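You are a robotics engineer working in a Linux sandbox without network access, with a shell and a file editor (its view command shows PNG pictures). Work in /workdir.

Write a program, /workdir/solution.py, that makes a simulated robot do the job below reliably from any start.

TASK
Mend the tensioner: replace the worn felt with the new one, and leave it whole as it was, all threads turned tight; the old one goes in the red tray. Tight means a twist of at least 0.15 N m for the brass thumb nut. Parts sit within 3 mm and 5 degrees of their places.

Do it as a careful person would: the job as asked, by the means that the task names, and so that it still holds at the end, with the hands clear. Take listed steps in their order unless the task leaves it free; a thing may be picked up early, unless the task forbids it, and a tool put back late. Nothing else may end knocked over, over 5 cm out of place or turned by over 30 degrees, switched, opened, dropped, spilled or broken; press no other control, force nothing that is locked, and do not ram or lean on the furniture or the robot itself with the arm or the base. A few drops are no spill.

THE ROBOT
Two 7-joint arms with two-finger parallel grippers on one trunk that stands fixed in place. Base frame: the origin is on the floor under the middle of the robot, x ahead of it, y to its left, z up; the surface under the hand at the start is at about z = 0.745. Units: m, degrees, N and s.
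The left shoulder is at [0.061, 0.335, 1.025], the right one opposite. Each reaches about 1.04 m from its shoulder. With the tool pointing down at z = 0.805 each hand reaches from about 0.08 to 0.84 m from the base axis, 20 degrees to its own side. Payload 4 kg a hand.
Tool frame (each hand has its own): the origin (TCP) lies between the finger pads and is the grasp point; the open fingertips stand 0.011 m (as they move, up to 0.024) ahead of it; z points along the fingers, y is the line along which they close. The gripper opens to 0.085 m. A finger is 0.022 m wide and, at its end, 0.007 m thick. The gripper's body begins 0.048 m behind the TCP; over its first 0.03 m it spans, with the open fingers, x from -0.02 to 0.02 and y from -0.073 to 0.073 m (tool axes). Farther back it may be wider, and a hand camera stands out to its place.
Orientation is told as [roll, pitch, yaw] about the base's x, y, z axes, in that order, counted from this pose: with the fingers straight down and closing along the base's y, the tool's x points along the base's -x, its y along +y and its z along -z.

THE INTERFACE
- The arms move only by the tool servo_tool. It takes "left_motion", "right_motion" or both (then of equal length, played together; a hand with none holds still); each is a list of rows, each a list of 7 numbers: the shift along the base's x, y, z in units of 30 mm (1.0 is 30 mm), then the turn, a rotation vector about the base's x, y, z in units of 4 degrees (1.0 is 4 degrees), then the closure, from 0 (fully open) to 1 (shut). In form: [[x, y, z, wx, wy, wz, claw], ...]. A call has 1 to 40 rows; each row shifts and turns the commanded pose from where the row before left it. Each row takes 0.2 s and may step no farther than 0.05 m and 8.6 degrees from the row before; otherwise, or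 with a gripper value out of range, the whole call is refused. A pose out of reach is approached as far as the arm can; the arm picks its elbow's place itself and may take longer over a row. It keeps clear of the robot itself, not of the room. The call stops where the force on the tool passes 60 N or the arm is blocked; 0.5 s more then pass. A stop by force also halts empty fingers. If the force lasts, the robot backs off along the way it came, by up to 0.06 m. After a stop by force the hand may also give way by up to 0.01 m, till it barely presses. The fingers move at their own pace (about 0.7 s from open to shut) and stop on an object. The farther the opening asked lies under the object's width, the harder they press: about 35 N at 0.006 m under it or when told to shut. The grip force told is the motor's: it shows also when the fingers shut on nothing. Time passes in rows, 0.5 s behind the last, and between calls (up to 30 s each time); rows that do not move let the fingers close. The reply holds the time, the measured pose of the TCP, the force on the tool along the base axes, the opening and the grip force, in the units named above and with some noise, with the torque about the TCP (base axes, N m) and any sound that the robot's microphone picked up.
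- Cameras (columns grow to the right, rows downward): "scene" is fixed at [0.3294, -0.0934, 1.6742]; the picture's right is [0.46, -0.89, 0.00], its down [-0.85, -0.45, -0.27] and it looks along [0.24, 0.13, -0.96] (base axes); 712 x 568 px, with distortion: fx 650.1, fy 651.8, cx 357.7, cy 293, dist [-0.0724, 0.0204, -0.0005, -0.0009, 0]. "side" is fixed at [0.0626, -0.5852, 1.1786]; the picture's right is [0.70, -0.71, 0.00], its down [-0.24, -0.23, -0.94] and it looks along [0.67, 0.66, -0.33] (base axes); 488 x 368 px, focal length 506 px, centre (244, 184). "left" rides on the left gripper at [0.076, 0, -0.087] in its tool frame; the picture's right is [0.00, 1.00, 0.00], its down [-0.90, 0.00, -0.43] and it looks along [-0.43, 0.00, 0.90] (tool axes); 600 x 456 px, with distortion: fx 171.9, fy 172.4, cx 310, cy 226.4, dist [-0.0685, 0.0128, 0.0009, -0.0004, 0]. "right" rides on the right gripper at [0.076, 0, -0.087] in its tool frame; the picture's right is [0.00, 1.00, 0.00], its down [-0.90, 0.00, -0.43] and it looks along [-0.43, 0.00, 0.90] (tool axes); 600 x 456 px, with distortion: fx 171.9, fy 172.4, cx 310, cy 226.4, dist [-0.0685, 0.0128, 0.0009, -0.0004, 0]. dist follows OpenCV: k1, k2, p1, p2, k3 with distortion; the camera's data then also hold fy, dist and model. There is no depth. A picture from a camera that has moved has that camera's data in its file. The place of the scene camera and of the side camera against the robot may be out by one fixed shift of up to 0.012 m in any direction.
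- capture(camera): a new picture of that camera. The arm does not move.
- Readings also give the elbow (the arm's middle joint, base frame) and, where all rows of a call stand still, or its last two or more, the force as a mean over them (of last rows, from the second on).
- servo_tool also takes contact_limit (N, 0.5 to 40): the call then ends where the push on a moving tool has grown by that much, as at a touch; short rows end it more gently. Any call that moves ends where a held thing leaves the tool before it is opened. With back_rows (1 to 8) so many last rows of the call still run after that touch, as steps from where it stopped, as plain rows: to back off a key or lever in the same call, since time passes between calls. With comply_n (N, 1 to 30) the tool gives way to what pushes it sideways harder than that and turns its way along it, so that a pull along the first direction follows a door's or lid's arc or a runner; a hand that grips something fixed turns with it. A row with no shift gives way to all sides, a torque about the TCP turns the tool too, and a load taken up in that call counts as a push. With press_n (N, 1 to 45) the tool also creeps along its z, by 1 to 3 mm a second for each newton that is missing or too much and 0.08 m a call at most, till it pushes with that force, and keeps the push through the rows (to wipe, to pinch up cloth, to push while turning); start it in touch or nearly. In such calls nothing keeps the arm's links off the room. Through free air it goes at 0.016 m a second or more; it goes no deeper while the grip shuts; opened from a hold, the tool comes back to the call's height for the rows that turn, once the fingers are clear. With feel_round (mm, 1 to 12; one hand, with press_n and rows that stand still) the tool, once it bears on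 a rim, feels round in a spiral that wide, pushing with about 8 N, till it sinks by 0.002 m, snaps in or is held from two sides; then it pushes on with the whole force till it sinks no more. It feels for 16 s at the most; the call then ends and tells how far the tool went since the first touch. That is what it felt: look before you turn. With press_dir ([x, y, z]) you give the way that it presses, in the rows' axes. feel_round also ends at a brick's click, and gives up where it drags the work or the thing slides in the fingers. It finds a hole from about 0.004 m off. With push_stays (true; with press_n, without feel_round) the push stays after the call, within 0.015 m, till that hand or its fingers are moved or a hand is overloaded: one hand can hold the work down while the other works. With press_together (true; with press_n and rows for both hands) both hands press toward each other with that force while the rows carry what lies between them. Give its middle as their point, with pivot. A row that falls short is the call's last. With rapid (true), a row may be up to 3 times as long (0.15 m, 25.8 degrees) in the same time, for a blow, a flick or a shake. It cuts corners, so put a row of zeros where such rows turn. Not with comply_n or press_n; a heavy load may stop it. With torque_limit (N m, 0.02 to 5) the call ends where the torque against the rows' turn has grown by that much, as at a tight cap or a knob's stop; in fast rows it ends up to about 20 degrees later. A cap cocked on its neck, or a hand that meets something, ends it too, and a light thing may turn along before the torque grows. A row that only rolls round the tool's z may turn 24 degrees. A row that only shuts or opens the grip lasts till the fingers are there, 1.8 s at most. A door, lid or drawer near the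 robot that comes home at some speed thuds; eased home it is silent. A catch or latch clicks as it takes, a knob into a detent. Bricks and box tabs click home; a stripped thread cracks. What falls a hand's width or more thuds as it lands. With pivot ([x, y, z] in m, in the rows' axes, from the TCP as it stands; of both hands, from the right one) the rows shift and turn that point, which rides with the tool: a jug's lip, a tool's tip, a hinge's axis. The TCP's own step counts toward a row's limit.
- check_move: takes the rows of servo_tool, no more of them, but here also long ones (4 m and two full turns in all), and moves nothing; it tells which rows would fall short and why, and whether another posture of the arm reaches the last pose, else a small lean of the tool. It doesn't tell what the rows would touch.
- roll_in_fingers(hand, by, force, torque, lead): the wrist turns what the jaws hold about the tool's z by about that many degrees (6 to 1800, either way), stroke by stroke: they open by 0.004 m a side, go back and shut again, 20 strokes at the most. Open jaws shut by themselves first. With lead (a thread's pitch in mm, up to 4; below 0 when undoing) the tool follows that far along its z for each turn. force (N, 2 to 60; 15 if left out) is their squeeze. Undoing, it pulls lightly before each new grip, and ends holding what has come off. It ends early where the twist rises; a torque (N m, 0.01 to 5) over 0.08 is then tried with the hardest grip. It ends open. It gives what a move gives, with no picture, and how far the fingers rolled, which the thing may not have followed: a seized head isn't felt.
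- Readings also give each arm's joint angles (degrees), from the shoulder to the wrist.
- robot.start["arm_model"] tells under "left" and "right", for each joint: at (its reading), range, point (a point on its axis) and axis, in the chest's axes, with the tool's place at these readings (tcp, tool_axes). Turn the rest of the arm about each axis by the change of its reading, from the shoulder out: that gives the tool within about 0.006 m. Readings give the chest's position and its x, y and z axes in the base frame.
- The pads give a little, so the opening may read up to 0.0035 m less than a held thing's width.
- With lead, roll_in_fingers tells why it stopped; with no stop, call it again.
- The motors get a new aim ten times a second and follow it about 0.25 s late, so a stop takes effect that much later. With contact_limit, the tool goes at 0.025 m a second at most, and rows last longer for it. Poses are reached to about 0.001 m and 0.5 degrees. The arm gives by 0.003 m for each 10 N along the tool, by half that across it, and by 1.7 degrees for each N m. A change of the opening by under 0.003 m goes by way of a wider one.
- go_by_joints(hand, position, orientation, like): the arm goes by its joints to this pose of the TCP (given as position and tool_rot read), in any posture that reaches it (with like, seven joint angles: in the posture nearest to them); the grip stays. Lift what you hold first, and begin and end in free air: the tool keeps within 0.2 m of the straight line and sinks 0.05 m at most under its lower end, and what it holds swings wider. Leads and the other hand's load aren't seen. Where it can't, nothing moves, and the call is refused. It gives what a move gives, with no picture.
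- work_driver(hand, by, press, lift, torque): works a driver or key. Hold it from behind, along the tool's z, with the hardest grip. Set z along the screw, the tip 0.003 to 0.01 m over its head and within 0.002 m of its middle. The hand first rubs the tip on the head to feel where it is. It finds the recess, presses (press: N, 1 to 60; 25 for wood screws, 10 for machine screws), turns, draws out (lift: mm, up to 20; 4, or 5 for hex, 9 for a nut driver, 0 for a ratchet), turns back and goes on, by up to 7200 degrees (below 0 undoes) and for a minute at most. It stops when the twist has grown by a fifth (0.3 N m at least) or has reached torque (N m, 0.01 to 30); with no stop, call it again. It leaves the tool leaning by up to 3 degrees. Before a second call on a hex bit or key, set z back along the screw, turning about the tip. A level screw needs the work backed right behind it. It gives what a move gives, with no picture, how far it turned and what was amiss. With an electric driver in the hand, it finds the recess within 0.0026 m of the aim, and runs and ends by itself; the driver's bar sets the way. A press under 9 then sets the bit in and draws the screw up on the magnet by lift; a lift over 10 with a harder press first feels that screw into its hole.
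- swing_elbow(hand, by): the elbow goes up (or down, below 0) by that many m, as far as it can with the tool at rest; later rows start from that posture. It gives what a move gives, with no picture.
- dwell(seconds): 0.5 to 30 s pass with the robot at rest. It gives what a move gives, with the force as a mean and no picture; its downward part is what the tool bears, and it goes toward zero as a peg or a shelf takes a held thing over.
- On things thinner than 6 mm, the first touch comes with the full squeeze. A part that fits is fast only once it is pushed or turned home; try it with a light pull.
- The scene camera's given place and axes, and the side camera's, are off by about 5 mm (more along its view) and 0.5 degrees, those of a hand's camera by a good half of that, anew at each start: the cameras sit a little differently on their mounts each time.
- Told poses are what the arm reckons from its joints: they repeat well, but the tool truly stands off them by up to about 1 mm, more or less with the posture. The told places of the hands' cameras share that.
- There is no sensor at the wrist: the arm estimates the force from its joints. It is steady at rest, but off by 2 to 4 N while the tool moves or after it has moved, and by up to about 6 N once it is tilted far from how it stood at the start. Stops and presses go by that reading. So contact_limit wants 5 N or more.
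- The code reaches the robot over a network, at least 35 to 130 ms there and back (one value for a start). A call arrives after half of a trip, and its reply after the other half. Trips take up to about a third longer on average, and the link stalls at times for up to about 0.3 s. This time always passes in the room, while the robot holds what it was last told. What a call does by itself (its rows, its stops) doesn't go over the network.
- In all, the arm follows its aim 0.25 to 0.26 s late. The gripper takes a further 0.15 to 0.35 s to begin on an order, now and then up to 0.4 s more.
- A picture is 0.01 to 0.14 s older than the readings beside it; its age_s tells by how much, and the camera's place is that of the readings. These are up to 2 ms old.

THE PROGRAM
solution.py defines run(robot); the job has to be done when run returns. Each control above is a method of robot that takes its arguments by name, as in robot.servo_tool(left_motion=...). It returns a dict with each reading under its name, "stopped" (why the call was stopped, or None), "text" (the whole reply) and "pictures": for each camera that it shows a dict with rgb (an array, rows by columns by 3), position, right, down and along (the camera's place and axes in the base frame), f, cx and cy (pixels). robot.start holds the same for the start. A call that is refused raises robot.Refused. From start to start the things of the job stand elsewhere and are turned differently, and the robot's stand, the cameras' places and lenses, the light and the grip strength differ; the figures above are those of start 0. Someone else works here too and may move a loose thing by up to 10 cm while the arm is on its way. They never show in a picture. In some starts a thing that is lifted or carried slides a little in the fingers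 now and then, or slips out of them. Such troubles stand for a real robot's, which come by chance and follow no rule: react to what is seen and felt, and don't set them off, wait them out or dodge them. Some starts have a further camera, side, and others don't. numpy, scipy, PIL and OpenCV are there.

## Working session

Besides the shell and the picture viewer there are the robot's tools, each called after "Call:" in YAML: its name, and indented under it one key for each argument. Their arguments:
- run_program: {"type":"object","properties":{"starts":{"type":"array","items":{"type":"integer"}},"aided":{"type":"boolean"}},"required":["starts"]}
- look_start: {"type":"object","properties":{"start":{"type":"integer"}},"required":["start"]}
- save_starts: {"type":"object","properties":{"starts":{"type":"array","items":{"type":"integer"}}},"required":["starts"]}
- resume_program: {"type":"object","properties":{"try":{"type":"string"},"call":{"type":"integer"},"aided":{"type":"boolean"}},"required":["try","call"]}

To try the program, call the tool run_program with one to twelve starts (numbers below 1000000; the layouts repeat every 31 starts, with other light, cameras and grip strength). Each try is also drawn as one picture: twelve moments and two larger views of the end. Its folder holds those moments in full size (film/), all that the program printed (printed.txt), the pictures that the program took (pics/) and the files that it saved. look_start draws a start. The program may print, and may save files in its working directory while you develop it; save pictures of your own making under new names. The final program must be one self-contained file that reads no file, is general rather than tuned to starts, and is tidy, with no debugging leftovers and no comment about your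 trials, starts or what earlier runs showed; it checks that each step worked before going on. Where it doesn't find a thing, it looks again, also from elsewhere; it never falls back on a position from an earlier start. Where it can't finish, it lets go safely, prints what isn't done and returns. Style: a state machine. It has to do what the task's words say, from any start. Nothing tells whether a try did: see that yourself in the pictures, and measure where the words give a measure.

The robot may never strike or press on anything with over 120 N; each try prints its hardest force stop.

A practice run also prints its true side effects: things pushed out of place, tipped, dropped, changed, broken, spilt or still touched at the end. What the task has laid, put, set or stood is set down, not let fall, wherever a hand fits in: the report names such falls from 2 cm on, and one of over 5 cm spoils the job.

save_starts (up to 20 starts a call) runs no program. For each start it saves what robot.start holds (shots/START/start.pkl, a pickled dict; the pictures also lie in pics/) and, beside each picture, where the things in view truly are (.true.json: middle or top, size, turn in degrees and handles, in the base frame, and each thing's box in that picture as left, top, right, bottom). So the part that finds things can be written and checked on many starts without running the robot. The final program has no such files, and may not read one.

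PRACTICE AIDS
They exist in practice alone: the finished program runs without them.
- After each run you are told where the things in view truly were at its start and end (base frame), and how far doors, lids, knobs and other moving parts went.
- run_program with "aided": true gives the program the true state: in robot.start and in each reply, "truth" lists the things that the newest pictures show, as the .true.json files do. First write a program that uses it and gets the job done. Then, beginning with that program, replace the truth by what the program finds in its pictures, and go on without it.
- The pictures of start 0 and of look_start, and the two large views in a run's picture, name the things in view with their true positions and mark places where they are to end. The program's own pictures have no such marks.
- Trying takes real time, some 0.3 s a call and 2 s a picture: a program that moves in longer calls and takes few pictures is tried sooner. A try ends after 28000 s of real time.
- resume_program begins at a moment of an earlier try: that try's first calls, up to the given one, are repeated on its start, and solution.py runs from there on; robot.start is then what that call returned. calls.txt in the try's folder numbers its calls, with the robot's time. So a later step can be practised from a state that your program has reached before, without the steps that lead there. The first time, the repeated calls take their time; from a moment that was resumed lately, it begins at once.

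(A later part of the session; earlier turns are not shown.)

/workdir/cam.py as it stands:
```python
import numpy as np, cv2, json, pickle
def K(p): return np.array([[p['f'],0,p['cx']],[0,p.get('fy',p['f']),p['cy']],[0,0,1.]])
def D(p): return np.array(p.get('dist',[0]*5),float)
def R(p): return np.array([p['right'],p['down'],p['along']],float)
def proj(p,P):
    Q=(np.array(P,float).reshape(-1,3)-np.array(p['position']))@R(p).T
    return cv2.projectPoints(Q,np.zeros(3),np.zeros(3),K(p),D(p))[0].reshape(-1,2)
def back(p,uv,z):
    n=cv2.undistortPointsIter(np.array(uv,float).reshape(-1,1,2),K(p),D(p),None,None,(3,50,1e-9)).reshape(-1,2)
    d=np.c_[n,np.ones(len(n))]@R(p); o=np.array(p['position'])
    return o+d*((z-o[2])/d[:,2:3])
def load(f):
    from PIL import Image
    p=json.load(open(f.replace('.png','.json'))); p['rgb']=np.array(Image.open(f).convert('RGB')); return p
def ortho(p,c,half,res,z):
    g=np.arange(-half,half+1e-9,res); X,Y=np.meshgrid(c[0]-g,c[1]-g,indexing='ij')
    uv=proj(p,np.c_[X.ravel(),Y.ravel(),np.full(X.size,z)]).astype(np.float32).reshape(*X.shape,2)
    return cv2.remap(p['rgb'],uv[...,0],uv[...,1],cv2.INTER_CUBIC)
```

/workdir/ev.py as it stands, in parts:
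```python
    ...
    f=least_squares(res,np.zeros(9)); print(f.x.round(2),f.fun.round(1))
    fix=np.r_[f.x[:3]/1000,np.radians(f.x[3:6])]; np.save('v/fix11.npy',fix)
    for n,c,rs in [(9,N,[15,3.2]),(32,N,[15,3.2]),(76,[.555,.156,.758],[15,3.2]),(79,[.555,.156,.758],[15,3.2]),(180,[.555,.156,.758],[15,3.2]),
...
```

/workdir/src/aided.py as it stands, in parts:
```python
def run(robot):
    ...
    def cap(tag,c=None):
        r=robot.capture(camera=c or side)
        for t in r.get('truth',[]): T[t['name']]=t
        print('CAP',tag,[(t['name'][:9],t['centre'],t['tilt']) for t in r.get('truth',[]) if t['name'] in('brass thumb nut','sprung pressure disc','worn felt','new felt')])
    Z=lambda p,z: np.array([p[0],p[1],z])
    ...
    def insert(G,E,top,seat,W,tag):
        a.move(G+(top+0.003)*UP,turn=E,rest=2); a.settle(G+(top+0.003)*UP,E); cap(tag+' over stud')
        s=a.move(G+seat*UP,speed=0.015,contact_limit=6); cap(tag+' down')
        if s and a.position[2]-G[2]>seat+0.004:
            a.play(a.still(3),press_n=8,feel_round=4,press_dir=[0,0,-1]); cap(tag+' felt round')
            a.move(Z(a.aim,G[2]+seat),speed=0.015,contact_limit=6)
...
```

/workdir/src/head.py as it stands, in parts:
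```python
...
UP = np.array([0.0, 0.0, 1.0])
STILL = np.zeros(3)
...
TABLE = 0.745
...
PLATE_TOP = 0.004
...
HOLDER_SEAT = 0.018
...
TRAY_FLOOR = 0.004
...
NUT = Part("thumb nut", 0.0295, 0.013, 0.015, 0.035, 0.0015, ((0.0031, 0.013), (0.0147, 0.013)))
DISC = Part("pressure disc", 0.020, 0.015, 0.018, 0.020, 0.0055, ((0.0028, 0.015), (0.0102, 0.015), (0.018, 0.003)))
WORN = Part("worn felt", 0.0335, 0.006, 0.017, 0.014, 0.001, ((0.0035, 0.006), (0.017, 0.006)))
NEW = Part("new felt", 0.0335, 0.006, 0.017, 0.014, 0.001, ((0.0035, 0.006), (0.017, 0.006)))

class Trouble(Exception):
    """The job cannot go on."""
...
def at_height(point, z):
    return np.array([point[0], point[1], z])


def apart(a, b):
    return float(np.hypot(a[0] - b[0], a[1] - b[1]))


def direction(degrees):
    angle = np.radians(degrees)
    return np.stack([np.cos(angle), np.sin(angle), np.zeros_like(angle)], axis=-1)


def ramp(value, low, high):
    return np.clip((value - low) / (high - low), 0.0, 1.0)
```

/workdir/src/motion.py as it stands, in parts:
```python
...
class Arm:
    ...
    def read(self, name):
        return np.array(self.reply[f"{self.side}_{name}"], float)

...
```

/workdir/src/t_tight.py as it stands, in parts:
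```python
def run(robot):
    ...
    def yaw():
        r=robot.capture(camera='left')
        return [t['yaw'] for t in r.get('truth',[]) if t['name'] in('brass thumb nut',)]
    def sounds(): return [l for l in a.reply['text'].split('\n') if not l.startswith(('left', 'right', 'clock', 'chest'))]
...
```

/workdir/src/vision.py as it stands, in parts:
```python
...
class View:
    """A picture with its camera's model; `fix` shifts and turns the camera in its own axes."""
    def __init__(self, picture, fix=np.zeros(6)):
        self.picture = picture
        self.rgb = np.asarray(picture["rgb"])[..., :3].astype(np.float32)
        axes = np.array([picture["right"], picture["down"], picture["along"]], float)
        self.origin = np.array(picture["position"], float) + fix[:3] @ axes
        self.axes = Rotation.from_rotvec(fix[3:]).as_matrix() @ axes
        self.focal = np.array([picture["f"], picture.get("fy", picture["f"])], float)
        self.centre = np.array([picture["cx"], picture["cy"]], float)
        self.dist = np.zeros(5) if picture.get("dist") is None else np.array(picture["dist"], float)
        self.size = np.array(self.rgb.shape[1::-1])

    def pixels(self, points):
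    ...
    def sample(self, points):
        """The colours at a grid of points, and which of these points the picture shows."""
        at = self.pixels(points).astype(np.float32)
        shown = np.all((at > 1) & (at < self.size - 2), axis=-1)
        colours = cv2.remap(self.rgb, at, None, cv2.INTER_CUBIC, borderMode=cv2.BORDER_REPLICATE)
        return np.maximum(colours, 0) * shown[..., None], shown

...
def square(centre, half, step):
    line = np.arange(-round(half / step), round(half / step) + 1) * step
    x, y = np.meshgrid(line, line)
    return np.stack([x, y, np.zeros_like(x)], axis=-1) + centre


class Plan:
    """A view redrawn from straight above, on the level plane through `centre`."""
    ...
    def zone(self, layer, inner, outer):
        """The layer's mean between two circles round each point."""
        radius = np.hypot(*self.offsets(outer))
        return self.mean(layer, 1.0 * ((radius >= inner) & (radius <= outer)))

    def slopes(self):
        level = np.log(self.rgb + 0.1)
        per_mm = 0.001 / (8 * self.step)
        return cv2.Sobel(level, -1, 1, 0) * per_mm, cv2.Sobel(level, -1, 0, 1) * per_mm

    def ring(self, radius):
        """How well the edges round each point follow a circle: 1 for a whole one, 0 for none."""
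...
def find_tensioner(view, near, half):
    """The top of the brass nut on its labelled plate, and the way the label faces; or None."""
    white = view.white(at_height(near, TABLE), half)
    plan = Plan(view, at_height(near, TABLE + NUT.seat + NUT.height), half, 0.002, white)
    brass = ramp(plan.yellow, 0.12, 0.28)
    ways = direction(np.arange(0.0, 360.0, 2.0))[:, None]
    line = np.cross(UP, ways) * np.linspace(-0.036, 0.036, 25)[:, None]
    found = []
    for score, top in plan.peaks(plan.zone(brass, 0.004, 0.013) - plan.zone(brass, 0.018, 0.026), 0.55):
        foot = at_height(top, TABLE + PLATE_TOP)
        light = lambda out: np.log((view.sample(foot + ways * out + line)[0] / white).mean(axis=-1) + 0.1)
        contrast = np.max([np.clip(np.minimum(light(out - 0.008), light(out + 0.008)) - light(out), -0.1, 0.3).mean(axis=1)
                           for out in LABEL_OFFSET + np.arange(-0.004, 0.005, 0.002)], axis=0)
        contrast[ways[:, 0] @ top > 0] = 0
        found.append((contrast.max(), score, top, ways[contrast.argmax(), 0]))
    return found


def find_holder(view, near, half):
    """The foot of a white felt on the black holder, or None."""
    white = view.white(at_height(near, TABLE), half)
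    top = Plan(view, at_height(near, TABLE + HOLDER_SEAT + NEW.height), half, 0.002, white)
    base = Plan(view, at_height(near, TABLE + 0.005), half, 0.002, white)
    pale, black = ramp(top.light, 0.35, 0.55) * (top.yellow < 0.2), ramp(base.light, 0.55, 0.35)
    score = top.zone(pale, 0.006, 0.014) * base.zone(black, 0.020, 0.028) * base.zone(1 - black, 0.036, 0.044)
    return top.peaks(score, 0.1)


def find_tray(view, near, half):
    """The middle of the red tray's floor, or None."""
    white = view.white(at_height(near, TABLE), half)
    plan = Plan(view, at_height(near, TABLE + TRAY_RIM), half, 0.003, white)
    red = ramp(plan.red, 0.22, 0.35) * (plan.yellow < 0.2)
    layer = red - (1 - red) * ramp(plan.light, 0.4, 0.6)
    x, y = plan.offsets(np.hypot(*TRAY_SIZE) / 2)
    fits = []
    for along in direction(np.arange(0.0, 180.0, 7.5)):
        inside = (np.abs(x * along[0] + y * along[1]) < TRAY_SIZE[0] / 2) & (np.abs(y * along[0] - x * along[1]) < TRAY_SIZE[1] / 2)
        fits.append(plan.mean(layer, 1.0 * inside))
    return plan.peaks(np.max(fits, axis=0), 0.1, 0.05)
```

```bash
cd /workdir; python3 - <<'EOF'
s=open('src/vision.py').read()
s=s.replace("plan.zone(brass, 0.018, 0.026), 0.55):","plan.zone(brass, 0.018, 0.026), 0.8):")
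s=s.replace("""        found.append((contrast.max(), score, top, ways[contrast.argmax(), 0]))
    return found
""","""        if contrast.max() > 0.12:
            found.append((contrast.max() * score, top, ways[contrast.argmax(), 0]))
    return max(found, key=lambda entry: entry[0])[1:] if found else None
""")
s=s.replace('"""The foot of a white felt on the black holder, or None."""','"""Where a white felt lies on the black holder, as (score, top of the felt)."""').replace("return top.peaks(score, 0.1)","return top.peaks(score, 0.6)")
s=s.replace('"""The middle of the red tray\'s floor, or None."""','"""Where the red tray stands, as (score, middle of its rim)."""').replace("axis=0), 0.1, 0.05)","axis=0), 0.45, 0.05)")
s+='''

def likeness(plan, part):
    """How well the colours round each point suit the part's top, from 0 to 1."""
    brass, dark = ramp(plan.yellow, 0.15, 0.3), ramp(plan.light, 0.55, 0.4)
    plain = ramp(plan.red, 0.3, 0.2)
    if part is NUT:
        return plan.zone(brass, 0.005, 0.012)
    if part is WORN:
        return plan.zone(dark * plain * ramp(plan.yellow, 0.42, 0.3), 0.006, 0.014)
    pale = ramp(plan.light, 0.25, 0.4) * plain * (1 - brass)
    if part is NEW:
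        return plan.zone(pale, 0.006, 0.014)
    face = plan.zone(plan.light, 0.0045, 0.009)
    return plan.zone(pale, 0.0045, 0.009) * ramp(plan.zone(plan.light, 0, 0.0016) / (face + 0.01), 0.9, 0.65)


def find_part(view, part, foot, half, least=0.2):
    """Where the part lies level with `foot` and near it, as (score, its foot)."""
    white = view.white(at_height(foot, TABLE))
    plans = {rise: Plan(view, foot + rise * UP, half + 0.022, 0.001, white) for _, rise in part.rings}
    weights = np.sqrt([radius for radius, _ in part.rings])
    fit = np.average([plans[rise].ring(radius) for radius, rise in part.rings], axis=0, weights=weights)
    top = plans[part.height]
    peaks = top.peaks(fit * likeness(top, part), least, 0.01)
    return [(score, point - part.height * UP) for score, point in peaks if apart(point, foot) <= half]


def centre_of(view, part, foot):
    """The part's foot to a fraction of a millimetre, from the edges of its top."""
    ways = direction(np.arange(0.0, 360.0, 7.5))
    rays = np.arange(len(ways))
    reach = np.arange(-0.002, 0.00201, 0.00025)
    radii = [radius for radius, _ in (part.rings[:1] if part in (NUT, DISC) else part.rings)]
    centre = foot + part.height * UP
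    for _ in range(3):
        edges = []
        for radius in radii:
            colours = np.sqrt(view.sample(centre + ways[:, None] * (radius + reach)[:, None])[0] + 5)
            change = colours[:, 4:] - colours[:, :-4]
            if part is NUT:
                strength = change[..., 0] - change[..., 2]
            elif part is DISC:
                strength = change.sum(axis=-1)
            else:
                strength = np.linalg.norm(change, axis=-1)
            k = np.clip(strength.argmax(axis=1), 1, strength.shape[1] - 2)
            before, peak, after = (strength[rays, k + shift] for shift in (-1, 0, 1))
            between = np.clip(0.5 * (before - after) / np.minimum(before - 2 * peak + after, -1e-6), -1, 1)
            edges.append(1000 * ways[:, :2] * (radius + reach[k + 2] + 0.00025 * between)[:, None])
        misfit = lambda x: np.concatenate([np.linalg.norm(edge - x[:2], axis=1) - size for edge, size in zip(edges, x[2:])])
        fit = least_squares(misfit, np.r_[0, 0, 1000 * np.array(radii)], loss="cauchy", f_scale=0.3)
        centre = centre + np.r_[fit.x[:2], 0] / 1000
    return centre - part.height * UP
'''
open('src/vision.py','w').write(s)
EOF
cat > v/t.py <<'EOF'
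import sys,json,glob,pickle,time,re; sys.path.insert(0,'.')
from cam import load
exec(open('src/head.py').read()+open('src/vision.py').read())
fix=np.load('v/fix11.npy')
files=sorted(f for f in glob.glob('runs/008_start11/pics/*.png') if '/000_' not in f)
caps=[l for l in open('runs/008_start11/printed.txt') if l.startswith('CAP')]
names={'brass thu':NUT,'sprung pr':DISC,'worn felt':WORN,'new felt':NEW}
for f,l in zip(files,caps):
    tag=l[4:l.index('[')]; T=eval(l[l.index('['):]); v=View(load(f),fix if 'left' in f else np.zeros(6))
    out=[]
    for n,c,tilt in T:
        part=names[n]; foot=np.array(c)-UP*part.height/2
        foot[2]={0.7795:0.78,0.7645:0.765,0.7455:0.745,0.7445:0.745}.get(round(foot[2],4),foot[2])
        if apart(foot,v.origin)>0.2 and 'scene' not in f: continue
        a=find_part(v,part,foot,0.006 if 'left' in f else 0.012,0.05)
        if a and a[0][0]>0.25:
            e=1000*(centre_of(v,part,a[0][1])-foot)
            out.append('%s %.2f (%.1f %.1f)'%(part.name[:4],a[0][0],e[0],e[1]))
    fal=[]
    for part in (NUT,DISC,WORN,NEW):
        tr=[np.array(c) for n,c,t in T if names[n] is part][0]
        ghost=v.origin+(tr-v.origin)*(v.origin[2]-0.745-part.height)/(v.origin[2]-tr[2]-part.height/2)
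        b=[x for x in find_part(v,part,np.array([0.62,0.16,0.745]),0.2,0.05) if apart(x[1],ghost)>0.02]
        fal.append('%.2f'%b[0][0] if b else '-')
    print(f[-12:-9],tag[:18],'|',*out,'| false',*fal)
EOF
time python3 v/t.py
```

```text
004 overview  | new  0.88 (1.2 0.9) thum 0.82 (-0.1 0.2) | false 0.07 0.25 0.33 0.30
05_ scene  | new  0.96 (3.4 -7.8) thum 0.84 (5.2 -7.1) | false 0.14 0.25 0.37 0.34
007 cal  | thum 0.89 (-0.1 0.2) | false - 0.26 0.28 0.36
009 cal  | thum 0.89 (-0.3 0.4) | false - 0.31 0.38 0.30
013 cal  | thum 0.82 (0.2 -0.1) | false 0.13 0.32 0.36 0.38
017 cal  | thum 0.82 (-0.1 -0.1) | false - 0.36 0.39 0.37
021 cal  | thum 0.53 (-0.1 0.1) | false - 0.27 0.35 0.38
032 pregrip  | thum 0.87 (-0.2 0.4) | false - 0.28 0.31 0.30
066 nut off  | thum 0.91 (-0.5 0.8) | false 0.08 0.27 0.34 0.34
069 nut held  | thum 0.91 (-0.5 0.6) | false 0.05 0.26 0.36 0.31
072 set  | thum 0.93 (0.0 0.5) | false - 0.32 0.37 0.28
074 released  | thum 0.95 (-0.0 0.5) | false - 0.31 0.37 0.29
076 parked  | thum 0.95 (-0.1 0.4) | false - 0.23 0.32 0.31
079 parked  | thum 0.95 (-0.1 0.8) | false - 0.28 0.28 0.30
081 disc on stud  | pres 0.58 (0.7 -0.6) thum 0.94 (0.5 1.0) | false - 0.30 0.35 0.39
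085 disc pre  | pres 0.42 (0.0 0.0) thum 0.92 (0.5 1.0) | false - 0.29 0.33 0.29
087 disc grip  | pres 0.38 (-0.4 0.4) thum 0.93 (0.6 1.0) | false - 0.29 0.32 0.37
090 disc held  | pres 0.71 (-0.1 -0.1) thum 0.94 (0.8 1.0) worn 0.43 (-3.9 3.2) | false - 0.27 0.39 0.85
093 set  | pres 0.71 (-0.5 0.3) | false - 0.22 0.32 0.31
095 released  | pres 0.73 (-0.5 0.3) | false - 0.18 0.34 0.49
097 parked  | new  0.54 (1.0 0.0) pres 0.68 (-0.2 0.3) thum 0.53 (-0.3 1.3) worn 0.75 (-0.7 0.3) | false 0.05 0.20 0.30 0.45
099 parked  | new  0.83 (0.9 0.2) pres 0.68 (-0.3 0.4) thum 0.88 (-0.4 1.1) worn 0.76 (-0.8 0.3) | false - 0.23 0.33 0.48
102 worn on stud  | pres 0.88 (0.3 0.4) thum 0.93 (0.4 1.1) worn 0.66 (0.1 0.3) | false - 0.29 0.49 0.78
107 worn pre  | pres 0.85 (0.4 0.2) thum 0.91 (0.4 0.9) worn 0.73 (-0.0 0.0) | false - 0.31 0.48 0.69
109 worn grip  | pres 0.84 (0.3 0.2) thum 0.92 (0.6 1.0) worn 0.56 (-0.5 -0.1) | false - 0.29 0.49 0.70
112 worn held  | pres 0.87 (0.4 0.6) thum 0.92 (0.4 1.3) worn 0.68 (-1.6 1.1) | false - 0.30 0.48 0.75
114 over tray  | worn 0.62 (0.3 0.8) | false - 0.24 0.25 0.30
116 in tray  | worn 0.70 (0.0 0.6) | false - 0.30 0.08 0.33
119 tray after  | worn 0.87 (0.3 0.5) | false - 0.24 0.21 0.36
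122 bare stud  | pres 0.86 (0.2 0.5) thum 0.92 (0.3 1.1) | false - 0.28 0.50 0.74
124 bare stud  | pres 0.85 (0.2 0.3) thum 0.94 (1.1 0.0) | false - 0.28 0.48 0.73
127 holder  | new  0.84 (-0.3 0.2) | false - 0.25 0.33 0.43
129 holder  | new  0.77 (-0.2 -0.3) | false 0.38 0.23 0.31 0.42
135 new pre  | new  0.72 (-0.0 -0.0) | false 0.40 0.20 0.31 0.39
137 new grip  | new  0.67 (-0.0 -0.1) | false 0.37 0.26 0.29 0.37
139 new held  | new  0.63 (-0.8 0.2) | false - 0.26 0.34 0.56
145 new over stud  | new  0.59 (0.1 0.2) pres 0.90 (0.4 0.2) thum 0.94 (0.5 1.0) | false - 0.29 0.50 0.76
147 new down  | new  0.64 (0.6 -0.0) pres 0.84 (0.4 0.2) thum 0.92 (0.6 1.0) | false - 0.28 0.48 0.69
149 new released  | new  0.67 (0.5 0.2) pres 0.85 (0.4 0.3) thum 0.92 (0.6 1.1) | false - 0.28 0.49 0.68
151 new on stud  | new  0.61 (0.6 0.4) pres 0.87 (0.5 0.5) thum 0.93 (1.0 1.0) | false - 0.30 0.49 0.74
153 sprung pressure di | new  0.68 (-0.2 0.2) pres 0.68 (-0.3 0.4) thum 0.87 (-0.3 1.1) | false - 0.31 0.35 0.51
159 sprung pressure di | pres 0.74 (-0.1 0.1) | false - 0.14 0.33 0.49
161 sprung pressure di | pres 0.70 (0.8 -0.1) | false - 0.22 0.35 0.31
163 sprung pressure di | new  0.69 (0.1 0.4) pres 0.70 (-0.0 0.2) thum 0.89 (-0.2 1.0) | false - 0.27 0.34 0.85
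168 disc over stud  | pres 0.73 (-0.0 0.4) thum 0.94 (0.5 1.1) | false - 0.28 0.36 0.84
171 disc down  | pres 0.44 (-0.2 -0.8) thum 0.93 (0.5 0.8) | false - 0.28 0.35 0.34
173 disc released  | pres 0.44 (0.3 -0.7) thum 0.92 (0.9 0.9) | false - 0.27 0.32 0.29
175 disc on stud  | new  0.46 (1.4 -0.2) pres 0.58 (-0.0 -0.2) thum 0.92 (0.4 1.2) | false - 0.29 0.34 0.36
177 brass thumb nut pa | thum 0.94 (-0.1 0.6) | false - 0.28 0.29 0.30
180 brass thumb nut pr | thum 0.94 (-0.0 0.5) | false - 0.31 0.36 0.32
182 brass thumb nut gr | thum 0.93 (-0.3 0.2) | false - 0.32 0.39 0.31
184 brass thumb nut he | thum 0.91 (-0.1 0.0) | false - 0.26 0.29 0.27
190 nut over stud  | thum 0.90 (0.6 0.5) | false - 0.28 0.33 0.31
192 nut down  | thum 0.91 (0.6 -0.3) | false 0.09 0.27 0.38 0.31
real	0m28.927s
user	0m27.630s
sys	0m2.326s
```

```bash
cd /workdir; python3 - <<'EOF'
s=open('src/vision.py').read()
s=s.replace("""        self.rgb = np.asarray(picture["rgb"])[..., :3].astype(np.float32)
""","""        self.rgb = np.asarray(picture["rgb"])[..., :3]
""").replace("cv2.remap(self.rgb, at,","cv2.remap(self.rgb.astype(np.float32), at,")
s+='''

def fit_camera(marks, top, height_doubt):
    """The hand camera's true mounting and the nut's true top, from its (picture, pixel) in several views."""
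    def unpack(x):
        return np.r_[x[:3] / 1000, np.radians(x[3:6])], top + x[6:] / 1000

    def misfit(x):
        fix, point = unpack(x)
        seen = np.concatenate([View(picture, fix).pixels(point) - pixel for picture, pixel in marks])
        return np.r_[seen / 0.25, x[:3] / 3.0, x[3:6] / 0.3, x[6:8] / 30, x[8] / (1000 * height_doubt)]

    fit = least_squares(misfit, np.zeros(9))
    return (*unpack(fit.x), 0.25 * np.abs(fit.fun[:2 * len(marks)]).max())


class TableMap:
    """Where the hand camera last saw bare table."""
    HALF, STEP = 0.27, 0.003

    def __init__(self, centre):
        self.centre = centre
        self.points = square(centre, self.HALF, self.STEP)
        self.bare = np.zeros(self.points.shape[:2], bool)

    def update(self, view, tcp, turn):
        plan = Plan(view, self.centre, self.HALF, self.STEP, view.white(at_height(tcp, TABLE)))
        edge = np.sqrt(sum(slope ** 2 for slope in plan.slopes()).sum(axis=-1))
        bare = (plan.light > 0.45) & (np.abs(plan.yellow) < 0.08) & (np.abs(plan.red) < 0.08) & (edge < 0.05)
        camera, rays = (view.origin - tcp) @ turn.as_matrix(), (self.points - view.origin) @ turn.as_matrix()
        at_tips = camera + rays * (camera[2] + 0.026) / np.maximum(-rays[..., 2:], 1e-6)
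        past_tips = at_tips[..., 0] + 0.026
        behind_fingers = (past_tips > 0) & (np.abs(at_tips[..., 1]) < 0.05 + 1.5 * past_tips)
        near = np.linalg.norm(rays, axis=-1) < 0.36
        seen = cv2.erode((plan.shown & near & ~behind_fingers).astype(np.uint8), np.ones((5, 5), np.uint8)) > 0
        self.bare[seen] = bare[seen]

    def block(self, point, radius):
        self.bare[np.linalg.norm((self.points - point)[..., :2], axis=-1) < radius] = False

    def room(self):
        """Each point's distance from anything that is not bare table."""
        return self.STEP * cv2.distanceTransform(np.pad(self.bare, 1).astype(np.uint8), cv2.DIST_L2, 5)[1:-1, 1:-1]


'''
open('src/vision.py','w').write(s)
EOF
cat > src/arm.py <<'EOF'
# ---------------------------------------------------------------- moving

FULL_GAP = 0.085
ELBOW_LEAN = -20.0    # degrees out of the upright plane; keeps the elbow over the bench
EASY_REACH = 0.720    # from shoulder to wrist
FULL_REACH = 0.732


def attitude(yaw, tilt=0.0):
    """The fingers point down, lean forward by `tilt` and are then turned by `yaw`."""
    return Rotation.from_euler("yz", [-tilt, yaw], degrees=True)


def wrapped(degrees):
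    return (degrees + 180.0) % 360.0 - 180.0


def tip_length(gap):
    """How far the fingertips stand ahead of the TCP at this opening."""
    return float(np.interp(gap, [0.0, 0.021, 0.035, 0.047, 0.059, 0.085], [0.0241, 0.0243, 0.0235, 0.0220, 0.0196, 0.0113]))


class Kinematics:
    def __init__(self, model, chest):
        self.at = np.array(model["at"])
        self.points = np.array(model["point"]) + chest
        self.axes = np.array(model["axis"]) / np.linalg.norm(model["axis"], axis=1, keepdims=True)
        self.tcp = np.array(model["tcp"]) + chest
        self.tool = np.array(model["tool_axes"]).T
        self.shoulder = self.points[1]
        self.hand_length = float((self.tcp - self.points[5]) @ self.tool[:, 2])

    def forward(self, joints):
        """The TCP, the tool's turn and the elbow's lean at these joint angles."""
        turns = Rotation.from_rotvec(self.axes * np.radians(joints - self.at)[:, None]).as_matrix()
        turn, shift, points = np.eye(3), np.zeros(3), []
        for own, point in zip(turns, self.points):
            points.append(turn @ point + shift)
            shift = turn @ (point - own @ point) + shift
            turn = turn @ own
        line, elbow = points[5] - points[1], points[3] - points[1]
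        left = np.cross(UP, line)
        above = np.cross(line, left)
        lean = np.arctan2(elbow @ left / np.linalg.norm(left), elbow @ above / np.linalg.norm(above))
        return turn @ self.tcp + shift, Rotation.from_matrix(turn @ self.tool @ np.diag([-1.0, 1.0, -1.0])), np.degrees(lean)

    def posture(self, tcp, turn, near):
        def misfit(joints):
            at, turned, lean = self.forward(joints)
            return np.r_[1000 * (at - tcp), (turned * turn.inv()).as_rotvec(degrees=True), 0.1 * (lean - ELBOW_LEAN)]
        return wrapped(least_squares(misfit, near, max_nfev=60).x)

    def stretch(self, tcp, turn):
        return np.linalg.norm(tcp + turn.apply(UP) * self.hand_length - self.shoulder, axis=-1)


class Arm:
    """One arm, steered by a working point that rides with the tool."""

    def __init__(self, robot, side):
        self.robot, self.side, self.reply = robot, side, robot.start
        self.model = Kinematics(robot.start["arm_model"][side], np.array(robot.start["chest position"]))
        self.lead = STILL       # from the TCP to the working point, in the axes of the upright tool
        self.opening = FULL_GAP
        self.held = None        # the width of what the fingers carry
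        self.aim, self.aim_turn = self.tcp, self.turn

    def read(self, name):
        return np.array(self.reply[f"{self.side}_{name}"], float)

    @property
    def tcp(self):
        return self.read("position")

    @property
    def turn(self):
        return Rotation.from_euler("xyz", self.read("tool_rot"), degrees=True)

    @property
    def point(self):
        return self.tcp + self.turn.apply(self.lead)

    @property
    def gap(self):
        return float(self.read("finger_gap"))

    def steer_by(self, point):
        self.lead = self.turn.inv().apply(point - self.tcp)

    def heading(self, point):
        """The yaw for work at a point: the camera on the robot's side, the wrist clear of its stop."""
        out = point - self.model.shoulder
        return np.degrees(np.arctan2(out[1], out[0])) - 25.0

    def tilt_for(self, tips):
        """The least lean of the fingers that brings their tips to a point."""
        for tilt in range(0, 46, 3):
            turn = attitude(self.heading(tips), tilt)
            if self.model.stretch(tips + turn.apply(UP) * tip_length(0.03), turn) <= EASY_REACH:
                return tilt
        return None

    def call(self, control, **arguments):
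        self.reply = getattr(self.robot, control)(hand=self.side, **arguments)
        self.aim, self.aim_turn = self.tcp, self.turn
        return self.reply["stopped"]

    def go_by_joints(self, tcp, turn):
        like = self.model.posture(tcp, turn, self.read("joint angles"))
        return self.call("go_by_joints", position=tcp.tolist(), like=like.tolist(),
                         orientation=turn.as_euler("xyz", degrees=True).tolist())

    def play(self, steps, **limits):
        """Plays steps of (shift, rotation vector in degrees); returns why they ended early, if they did."""
        for first in range(0, len(steps), 40):
            rows = []
            for shift, twist in steps[first:first + 40]:
                rows.append([*(shift / 0.03).tolist(), *(twist / 4).tolist(), 1 - self.opening / FULL_GAP])
                self.aim = self.aim + shift
                self.aim_turn = Rotation.from_rotvec(twist, degrees=True) * self.aim_turn
            self.reply = self.robot.servo_tool(**{f"{self.side}_motion": rows}, **limits)
            stop = self.reply["stopped"] or ("out of reach" if "out of reach" in self.reply["text"] else None)
            if stop or "press_n" in limits:
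                self.aim, self.aim_turn = self.tcp, self.turn
            if self.held and (self.gap < self.held - 0.004 or "left the tool" in (stop or "")):
                self.held = None
                raise Slip
            if stop:
                return stop
        return None

    def move(self, goal, yaw=None, tilt=None, speed=0.12, floor=None, **limits):
        """Takes the working point straight to `goal`, but nowhere lower than `floor(point)`."""
        _, pitch, heading = self.aim_turn.as_euler("xyz", degrees=True)
        begin = np.array([heading, -pitch])
        swing = np.array([0.0 if yaw is None else wrapped(yaw - heading), 0.0 if tilt is None else tilt + pitch])
        tcp, turn = self.aim, self.aim_turn
        start = tcp + turn.apply(self.lead)
        count = int(np.ceil(max(np.linalg.norm(goal - start) / (0.2 * speed), np.linalg.norm(swing) / 7, 1)))
        steps = []
        for share in np.linspace(0, 1, count + 1)[1:]:
            point = start + share * (goal - start)
            if floor:
                point[2] = max(point[2], floor(point))
            turned = attitude(*(begin + share * swing))
            reached = point - turned.apply(self.lead)
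            steps.append((reached - tcp, (turned * turn.inv()).as_rotvec(degrees=True)))
            tcp, turn = reached, turned
        stop = self.play(steps + [(STILL, STILL)], **limits)
        self.aim = (self.aim + self.tcp) / 2
        return stop

    def lower(self, goal, speed=0.015):
        """Lowers the working point to `goal`, or until it bears on something; returns its height."""
        before = np.inf
        for _ in range(5):
            if not self.move(goal, speed=speed, contact_limit=6) or before - self.point[2] < 0.0006:
                break
            before = self.point[2]
        return self.point[2]

    def twist_steps(self, degrees, rise=0.0):
        count = max(1, int(np.ceil(abs(degrees) / 23.9)))
        return [(UP * rise / count, UP * degrees / count)] * count

    def twist_to(self, yaw):
        return self.play(self.twist_steps(wrapped(yaw - self.aim_turn.as_euler("xyz", degrees=True)[2])))

    def set_opening(self, opening):
        self.opening = opening
        self.play([(STILL, STILL)])


EOF
cat > src/job.py <<'EOF'
# ---------------------------------------------------------------- the job

BENCH = np.array([0.65, 0.0, TABLE])
REST = {"left": np.array([0.38, 0.20, 1.10]), "right": np.array([0.36, -0.42, 1.10])}
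HOVER = 0.062         # the empty fingertips travel this high
CARRY = 0.036         # a carried part travels this high,
OVER_STUD = 0.053     # and this high near the stud
NUT_LOOSE = 0.041     # the nut's foot where the thread begins
PITCH = 0.001
STROKE = 120.0
TIGHT = 0.35          # N m at the wrist
SQUEEZE = 0.008       # the opening asked for lies this far under a part's width
SETBACKS = 20


class Job:
    """The state machine: each state is a method that returns the next state."""

    def __init__(self, robot):
        self.robot = robot
        self.arms = {side: Arm(robot, side) for side in ("left", "right")}
        self.arm = None
        self.todo = [("undo the thumb nut", NUT, self.unscrew),
                     ("take the thumb nut off", NUT, self.park),
                     ("take the pressure disc off", DISC, self.park),
                     ("put the worn felt in the tray", WORN, self.discard),
                     ("fit the new felt", NEW, self.fit),
                     ("fit the pressure disc", DISC, self.fit),
                     ("put the thumb nut on", NUT, self.fit),
                     ("turn the thumb nut tight", NUT, self.screw)]
        self.setbacks = 0
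        self.fix, self.marks = np.zeros(6), []      # the hand camera's correction, and the views it rests on
        self.stud = self.front = self.map = None    # the stud's axis at the table top; the way the plate faces
        self.tray = self.holder = None
        self.places = {}                            # the foot of each part
        self.grip_tilt = 0                          # the tool's lean at which the held part is level
        self.strokes = 0                            # how many strokes the thread is long

    @property
    def part(self):
        return self.todo[0][1]

    def run(self):
        state = self.survey
        try:
            while state:
                try:
                    state = state()
                except Slip:
                    state = self.slipped
        except (Trouble, self.robot.Refused) as reason:
            self.let_go()
            print(f"Stopped: {reason}. Not done: {'; '.join(step[0] for step in self.todo) or 'move the hand clear'}.")

    def retry(self, state, reason):
        self.setbacks += 1
        if self.setbacks > SETBACKS:
            raise Trouble(reason)
        print(f"{reason}; trying again")
        return state

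    def step_done(self):
        print(f"done: {self.todo.pop(0)[0]}")
        return self.next_step

    def next_step(self):
        if not self.todo:
            return self.withdraw
        _, part, goal = self.todo[0]
        if goal in (self.unscrew, self.screw) or self.arm.held:
            return goal
        if goal == self.discard and self.tray is None:
            return self.seek_tray
        return self.grip if self.on_stud(part) else self.find

    # ---- finding the bench

    def survey(self):
        """Finds the tensioner, the holder and the tray, and chooses the arm."""
        found = None
        for pictures in self.survey_pictures():
            for view in (View(pictures[name]) for name in ("scene", "side", "left", "right") if name in pictures):
                found = found or find_tensioner(view, BENCH, 0.5)
                if found:
                    self.note_loose_things(view, found[0])
            if found and self.holder is not None:
                break
        if not found:
            raise Trouble("the tensioner is not to be seen")
        top, self.front = found
        self.stud = at_height(top, TABLE)

        def stretch(arm, point):
            return arm.model.stretch(at_height(point, TABLE + HOVER + tip_length(0.03)), attitude(0))

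        def effort(arm):
            to_holder = 0 if self.holder is None else stretch(arm, self.holder)
            return stretch(arm, self.stud) + 0.3 * to_holder + 10 * max(0, stretch(arm, self.stud) - FULL_REACH)

        self.arm, idle = sorted(self.arms.values(), key=effort)
        idle.move(REST[idle.side], speed=0.2)
        return self.overview

    def survey_pictures(self):
        yield self.robot.start["pictures"]
        for tilt in (25, 45):
            for arm in self.arms.values():
                arm.move(REST[arm.side], tilt=tilt, speed=0.2)
            yield {name: self.robot.capture(camera=name)["pictures"][name] for name in ("scene", "left", "right")}

    def note_loose_things(self, view, near):
        """Takes the holder and the tray from a view if they are still unknown."""
        if self.holder is None:
            for _, top in find_holder(view, near, 0.4)[:1]:
                self.holder = self.places[NEW] = at_height(top, TABLE + HOLDER_SEAT)
        if self.tray is None:
            for _, rim in find_tray(view, near, 0.4)[:1]:
                self.tray = at_height(rim, TABLE + TRAY_FLOOR)

    def overview(self):
        """Brings the hand over the bench and finds the nut with its camera."""
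        arm = self.arm
        back = -direction(arm.heading(self.stud) + 25.0)
        if arm.go_by_joints(at_height(self.stud + 0.08 * back, TABLE + 0.185), attitude(arm.heading(self.stud))):
            raise Trouble("the way to the bench is blocked")
        self.marks, self.map = [], TableMap(self.stud)
        for shift in (STILL, 0.04 * back, -0.05 * UP):
            arm.move(arm.point + shift)
            view = self.look()
            if self.sight_nut(view, 0.045):
                self.note_loose_things(view, self.stud)
                return self.calibrate
        raise Trouble("the thumb nut is not to be seen from close by")

    def sight_nut(self, view, within):
        """Adds a view of the seated nut to those that fix the camera and the stud."""
        found = find_part(view, NUT, self.stud + NUT.seat * UP, within, 0.4)
        if found:
            self.marks.append((view.picture, view.pixels(centre_of(view, NUT, found[0][1]) + NUT.height * UP)))
            self.fit_stud(0.001)
        return bool(found)

    def fit_stud(self, height_doubt):
        stack = (NUT.seat + NUT.height) * UP
        self.fix, top, miss = fit_camera(self.marks, self.stud + stack, height_doubt)
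        self.stud = at_height(top, self.stud[2])
        return miss

    def calibrate(self):
        """Views the nut from three sides and touches its top: this gives the stud and the camera's error."""
        arm = self.arm
        yaw = arm.heading(self.stud)
        arm.steer_by(arm.tcp - tip_length(0.03) * UP)
        arm.opening = 0.05
        self.travel(self.stud + HOVER * UP, yaw, 0)
        seen = []
        for turn in (0, -STROKE / 2, -STROKE):
            arm.twist_to(yaw + turn)
            arm.play([(STILL, STILL)])
            seen.append(self.sight_nut(self.look(), 0.02))
        top = self.touch_nut()
        if not all(seen) or abs(top - TABLE - NUT.seat - NUT.height) > 0.005:
            return self.retry(self.overview, "the thumb nut is not where it seemed to be")
        self.stud = at_height(self.stud, top - NUT.seat - NUT.height)
        if self.fit_stud(0.0002) > 1.0:
            return self.retry(self.overview, "the views of the thumb nut disagree")
        self.places.update({part: self.stud + part.seat * UP for part in (NUT, DISC, WORN)})
        return self.next_step

    def touch_nut(self):
        """The height of the seated nut's top, felt with the fingertips."""
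        arm = self.arm
        top = self.stud + (NUT.seat + NUT.height) * UP
        arm.lead = -tip_length(0.015) * UP
        self.rise(HOVER)
        arm.set_opening(0.015)
        arm.move(top + 0.008 * UP, speed=0.05)
        height = arm.lower(top - 0.006 * UP, speed=0.01)
        arm.move(top + 0.010 * UP, speed=0.05)
        return height

    # ---- the thread

    def reach_round_nut(self, foot):
        arm = self.arm
        arm.lead = -(tip_length(NUT.width) + NUT.tips) * UP
        arm.set_opening(NUT.width + 0.011)
        arm.move(at_height(foot, arm.point[2]), tilt=0)
        return arm.lower(foot, speed=0.025) < foot[2] + 0.002

    def regrip_nut(self, foot, yaw):
        """Opens, winds the hand back to `yaw` and grips the nut again."""
        arm = self.arm
        arm.set_opening(NUT.width + 0.010)
        if np.linalg.norm(foot - arm.point) > 0.0005:
            arm.move(foot, tilt=0)
        arm.twist_to(yaw)
        arm.set_opening(NUT.width - SQUEEZE)
        if abs(arm.gap - NUT.width) > 0.0025:
            raise Trouble("the thumb nut is not between the fingers")

    def nut_lifts(self):
        """Tries the gripped nut with a light pull; a thread that holds it keeps the hand down."""
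        before = self.arm.point[2]
        self.arm.play([(0.004 * UP, STILL), (STILL, STILL)])
        risen = self.arm.point[2] - before
        self.arm.play([(-0.004 * UP, STILL)])
        return risen > 0.002

    def unscrew(self):
        arm, rise = self.arm, PITCH * STROKE / 360
        if not self.reach_round_nut(self.places[NUT]):
            self.rise(HOVER)
            return self.retry(self.overview, "the fingers do not pass the thumb nut")
        expected = round((NUT_LOOSE - NUT.seat) / rise)
        for self.strokes in range(1, 2 * expected):
            foot = self.stud + min(NUT.seat + (self.strokes - 1) * rise, NUT_LOOSE) * UP
            self.regrip_nut(foot, arm.heading(self.stud) - STROKE)
            arm.play(arm.twist_steps(STROKE, rise))
            arm.aim = (arm.aim + arm.tcp) / 2
            if self.strokes >= expected - 1 and self.nut_lifts():
                self.places[NUT] = self.stud + NUT_LOOSE * UP
                arm.steer_by(self.places[NUT])
                arm.held = NUT.width
                return self.step_done()
        raise Trouble("the thumb nut does not come off")

    def screw(self):
        """Starts the nut on its thread and runs it down."""
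        arm, rise = self.arm, PITCH * STROKE / 360
        yaw, loose = arm.heading(self.stud), self.stud + NUT_LOOSE * UP
        if not self.reach_round_nut(loose):
            return self.retry(self.refit_nut, "the fingers do not pass the thumb nut")
        for _ in range(7):
            self.regrip_nut(loose, yaw)
            arm.play([(-0.002 * UP, STILL), *arm.twist_steps(-STROKE, -rise), (0.002 * UP, STILL)])
            if not self.nut_lifts():
                break
        else:
            return self.retry(self.refit_nut, "the thread does not take")
        for stroke in range(1, self.strokes + 6):
            self.regrip_nut(loose - min(stroke * rise, NUT_LOOSE - NUT.seat) * UP, yaw)
            resists = arm.play(arm.twist_steps(-STROKE, -rise), torque_limit=0.25)
            arm.aim = (arm.aim + arm.tcp) / 2
            if (resists or stroke >= self.strokes) and self.tighten(TIGHT if stroke < self.strokes + 3 else 0.7 * TIGHT):
                return self.check_stack
        raise Trouble("the thumb nut does not come tight")

    def tighten(self, torque):
        arm = self.arm
        arm.set_opening(NUT.width + 0.010)
        arm.twist_to(arm.heading(self.stud) - 20)
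        stop = arm.call("roll_in_fingers", by=90, force=25, torque=torque, lead=1000 * PITCH)
        return "torque asked" in (stop or "")

    def refit_nut(self):
        self.arm.set_opening(NUT.width + 0.011)
        self.rise(HOVER)
        self.todo[:0] = [("take the thumb nut off again", NUT, self.park), ("put the thumb nut on", NUT, self.fit)]
        return self.next_step

    def check_stack(self):
        """The tight nut must stand as high as it did before."""
        off = self.touch_nut() - self.stud[2] - NUT.seat - NUT.height
        if abs(off) > 0.002:
            raise Trouble(f"the thumb nut is tight {1000 * off:.1f} mm off its seat")
        return self.step_done()

    # ---- fetching a part

    def on_stud(self, part):
        return part in self.places and apart(self.places[part], self.stud) < 0.001

    def support(self, point):
        """The foot of a part that lies at this place: on the plate, in the tray or on the table."""
        offset = point - self.stud
        if abs(offset @ self.front) < 0.037 and abs(offset @ np.cross(UP, self.front)) < 0.087:
            return at_height(point, self.stud[2] + PLATE_TOP)
        return at_height(point, self.stud[2] + (TRAY_FLOOR if self.in_tray(point) else 0))

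    def in_tray(self, point):
        return self.tray is not None and apart(point, self.tray) < 0.042

    def sightings(self, view, part, near, half):
        """Where a view shows the part lying, the likeliest place first."""
        level = at_height(near, self.stud[2] + PLATE_TOP / 2)
        found = [(score, self.support(foot)) for score, foot in find_part(view, part, level, half, 0.42)]
        if part in (NEW, WORN):
            discs = [foot for _, foot in find_part(view, DISC, level, half + 0.01, 0.42)]
            found = [(score, foot) for score, foot in found if all(apart(foot, disc) > 0.015 for disc in discs)]
        if part is NEW:
            for _, top in find_holder(view, near, half + 0.045):
                found += [(score + 0.3, foot) for score, foot
                          in find_part(view, NEW, at_height(top, self.stud[2] + HOLDER_SEAT), 0.008, 0.3)]
        return [foot for _, foot in sorted(found, key=lambda entry: -entry[0]) if apart(foot, self.stud) > 0.028]

    def search_views(self, near):
        """Views of the bench round a point: from the scene camera, then from above with the hand."""
        yield View(self.robot.capture(camera="scene")["pictures"]["scene"])
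        along = np.cross(UP, self.front)
        for ahead, aside in ((0.03, 0), (0.03, -0.1), (0.03, 0.1), (0.10, 0.2), (0.12, 0), (0.10, -0.2)):
            point = near + aside * along
            point = at_height(point + self.front * max(ahead, (self.stud - point) @ self.front + 0.02), TABLE + 0.14)
            tilt = self.arm.tilt_for(point)
            if tilt is not None:
                self.rise(0.14)
                self.arm.opening = FULL_GAP
                self.travel(point, self.arm.heading(point), tilt)
                yield self.look()
                yield View(self.robot.capture(camera="scene")["pictures"]["scene"])

    def find(self):
        """Brings the open hand over the part, wherever it lies by now."""
        part = self.part
        near = self.places.get(part, self.stud)
        if part in self.places and self.close_in(part, near):
            return self.found
        doubted = []
        for view in self.search_views(near):
            for foot in self.sightings(view, part, near, 0.3)[:3]:
                if all(apart(foot, other) > 0.015 for other in doubted):
                    if self.close_in(part, foot):
                        return self.found
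                    doubted.append(foot)
        raise Trouble(f"the {part.name} is not to be found")

    def close_in(self, part, foot):
        """Hovers over a place and follows the part from there until it lies right under the hand."""
        for _ in range(4):
            if not self.hover_over(part, foot):
                return False
            view = self.look()
            seen = self.sightings(view, part, foot, 0.13)
            if not seen:
                return False
            aimed, foot = foot, centre_of(view, part, seen[0])
            if apart(aimed, foot) < 0.012:
                self.places[part] = foot
                return True
        return False

    def found(self):
        foot = self.places[self.part]
        if foot[2] > self.stud[2] + HOLDER_SEAT - 0.001:
            self.holder = foot
        if self.part is WORN and self.in_tray(foot):
            return self.check_tray
        return self.grip

    def hover_over(self, part, foot):
        """Stands the open fingers over a part, turned so that they can come down beside it."""
        arm = self.arm
        above = at_height(foot, self.stud[2] + HOVER)
        tilt = 0 if apart(foot, self.stud) < 0.001 else arm.tilt_for(above)
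        if tilt is None:
            return False
        self.rise(HOVER)
        yaw = arm.heading(foot) + (0 if tilt else self.free_turn(part, foot))
        on_holder = apart(foot, self.stud) > 0.001 and foot[2] > self.stud[2] + HOLDER_SEAT - 0.001
        tips = (-0.002 if on_holder else part.tips + 0.011 * np.sin(np.radians(tilt))) * UP
        arm.lead = -attitude(0, tilt).inv().apply(tips) - tip_length(part.width) * UP
        arm.opening, self.grip_tilt = part.width + 0.013, tilt
        self.travel(above, yaw, tilt)
        return True

    def free_turn(self, part, foot):
        """The least turn of the hand that keeps both fingers off the things round a part."""
        post = 0.062 * np.cross(UP, self.front)
        things = [(self.stud, 0.019), (self.stud + 0.008 * self.front + post, 0.009), (self.stud + 0.008 * self.front - post, 0.009),
                  (self.holder, 0.030), (self.tray, 0.052)]
        things += [(place, other.radius) for other, place in self.places.items() if other is not part]
        things = [(place, radius) for place, radius in things if place is not None and apart(place, foot) > radius]

        def room(turn):
            finger = direction(self.arm.heading(foot) + turn + 90) * (part.width / 2 + 0.010)
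            return min([0.016] + [apart(foot + side * finger, place) - radius for place, radius in things for side in (1, -1)])

        return max((0, 15, -20, -40, -60, -80, -100, -120, -140), key=room)

    def grip(self):
        arm, part = self.arm, self.part
        foot = self.places[part]
        if self.on_stud(part):
            self.hover_over(part, foot)
            self.look()
        else:
            arm.move(at_height(foot, self.stud[2] + HOVER))
        height = arm.lower(foot, speed=0.025)
        if height < foot[2] + 0.005:
            arm.set_opening(part.width - SQUEEZE)
            if abs(arm.gap - part.width) < 0.002:
                centre = foot if self.on_stud(part) else self.held_centre(foot, 0.005)
                if centre is not None:
                    arm.steer_by(centre)
                    arm.held = part.width
                    return self.todo[0][2]
            arm.set_opening(part.width + 0.013)
        self.rise(HOVER)
        return self.retry(self.grip_failed, f"the {part.name} is not in the fingers")

    def grip_failed(self):
        return self.find

    def held_centre(self, foot, within):
        view = self.look()
        found = find_part(view, self.part, foot, within, 0.3)
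        return centre_of(view, self.part, found[0][1]) if found else None

    def slipped(self):
        """The part has fallen back onto the stud, or lies near where the hand is."""
        arm, part = self.arm, self.part
        if apart(arm.point, self.stud) < 0.006:
            self.places[part] = self.stud + (NUT_LOOSE if part is NUT else part.seat) * UP
        else:
            self.places[part] = self.support(arm.point)
        arm.set_opening(part.width + 0.013)
        self.rise(HOVER)
        return self.retry(self.next_step, f"the {part.name} slipped out")

    # ---- putting a part down

    def carry_floor(self, point):
        return self.stud[2] + np.interp(apart(point, self.stud), [0.05, 0.075], [OVER_STUD, CARRY])

    def carry(self, goal, tilt):
        """Lifts the held part and takes it over `goal`, no higher than it has to be."""
        arm = self.arm
        sag = self.part.radius * np.sin(np.radians(abs(tilt - self.grip_tilt)))
        arm.move(at_height(arm.point, max(arm.point[2], self.carry_floor(arm.point))), speed=0.04)
        goal = at_height(goal, self.carry_floor(goal) + sag)
        stop = arm.move(goal, arm.heading(goal), tilt, speed=0.1, floor=self.carry_floor)
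        if stop:
            raise Trouble(f"the way of the {self.part.name} is blocked: {stop}")

    def release(self, foot, wider=0.012):
        self.arm.held = None
        self.places[self.part] = foot
        self.arm.set_opening(self.part.width + wider)
        self.rise(HOVER)

    def free_spot(self):
        """The nearest piece of bare table with room for the fingers, on the robot's side of the stud."""
        for part, place in self.places.items():
            if part is not self.part:
                self.map.block(place, part.radius)
        self.map.block(self.stud, 0.04)
        points, room = self.map.points, self.map.room()
        offset = points - self.stud
        stretch = self.arm.model.stretch(points + (HOVER + tip_length(0.03)) * UP, attitude(0))
        cost = np.linalg.norm(offset, axis=-1) + 8 * np.maximum(0, 0.048 - room)
        cost[(room < 0.028) | (offset @ self.front < 0) | (stretch > EASY_REACH)] = np.inf
        if np.isinf(cost.min()):
            raise Trouble("there is no free place on the table")
        return at_height(points.reshape(-1, 3)[cost.argmin()], self.stud[2])

    def set_aside(self):
        """Sets the held part down on bare table; tells whether that worked."""
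        spot = self.free_spot()
        self.carry(spot, self.grip_tilt)
        self.arm.move(spot + 0.016 * UP, speed=0.025, contact_limit=6)
        if -0.005 < self.arm.lower(spot - 0.006 * UP) - spot[2] < 0.012:
            self.release(spot)
            return True
        self.map.block(spot, 0.02)
        return False

    def park(self):
        if not self.set_aside():
            return self.retry(self.park, f"the {self.part.name} finds no footing")
        return self.step_done()

    def regrasp(self):
        """Puts the part down, so that it can be picked up afresh."""
        if not self.set_aside():
            return self.retry(self.regrasp, f"the {self.part.name} finds no footing")
        return self.next_step

    def sight_tray(self, view, near, half):
        found = find_tray(view, near, half)
        self.tray = at_height(found[0][1], self.stud[2] + TRAY_FLOOR) if found else None
        return bool(found)

    def seek_tray(self):
        for view in self.search_views(self.stud):
            if self.sight_tray(view, self.stud, 0.45):
                return self.next_step
        raise Trouble("the red tray is not to be found")

    def discard(self):
        """Lays the worn felt in the middle of the tray."""
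        arm, aimed = self.arm, self.tray
        tilt = arm.tilt_for(at_height(aimed, self.stud[2] + HOVER))
        if tilt is None:
            raise Trouble("the red tray is out of reach")
        self.carry(aimed, tilt)
        if not self.sight_tray(self.look(), aimed, 0.2):
            scene = View(self.robot.capture(camera="scene")["pictures"]["scene"])
            if not self.sight_tray(scene, aimed, 0.25):
                return self.retry(self.regrasp, "the red tray has gone")
        if apart(aimed, self.tray) > 0.015:
            return self.retry(self.discard, "the red tray stands elsewhere")
        arm.move(at_height(self.tray, arm.point[2]))
        sag = WORN.radius * np.sin(np.radians(abs(tilt - self.grip_tilt)))
        if arm.lower(self.tray - 0.004 * UP, speed=0.02) > self.tray[2] + sag + 0.009:
            return self.retry(self.discard, "the worn felt does not reach the tray's floor")
        self.release(self.tray, wider=0.008)
        return self.check_tray

    def check_tray(self):
        view = self.look()
        if self.sight_tray(view, self.tray, 0.2):
            for _, foot in find_part(view, WORN, self.tray, 0.04, 0.3)[:1]:
                self.places[WORN] = foot
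                return self.step_done()
        return self.retry(self.next_step, "the worn felt is not in the tray")

    def fit(self):
        """Puts the held part over the stud and lowers it to its seat."""
        arm, part = self.arm, self.part
        self.carry(self.stud, self.grip_tilt)
        centre = self.held_centre(arm.point, 0.008)
        if centre is None or apart(centre, arm.point) > 0.0012:
            return self.retry(self.regrasp, f"the {part.name} has shifted in the fingers")
        arm.steer_by(centre)
        if apart(arm.point, self.stud) > 0.0004:
            arm.move(at_height(self.stud, arm.point[2]))
        seat = self.stud + (NUT_LOOSE if part is NUT else part.seat) * UP
        goal = seat
        for _ in range(3):
            if abs(arm.lower(goal - 0.004 * UP) - seat[2]) < (0.003 if part is NUT else 0.0038):
                self.release(seat)
                return self.step_done()
            arm.play([(STILL, STILL)] * 3, press_n=8, feel_round=4, press_dir=[0, 0, -1])
            goal = at_height(arm.point, seat[2])
        return self.retry(self.regrasp, f"the {part.name} does not go over the stud")

    # ---- small helpers and the end

    def look(self):
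        arm = self.arm
        view = View(self.robot.capture(camera=arm.side)["pictures"][arm.side], self.fix)
        self.map.update(view, arm.tcp, arm.turn)
        return view

    def rise(self, height):
        """Lifts the working point straight up to this height over the table, if it is lower."""
        if self.arm.point[2] < self.stud[2] + height - 0.005:
            self.arm.move(at_height(self.arm.point, self.stud[2] + height), speed=0.08)

    def travel(self, goal, yaw, tilt):
        stop = self.arm.move(goal, yaw, tilt, speed=0.15)
        if stop:
            raise Trouble(f"the hand's way is blocked: {stop}")

    def withdraw(self):
        self.rise(HOVER)
        self.arm.move(at_height(self.arm.point + 0.1 * self.front, TABLE + 0.17))
        return None

    def let_go(self):
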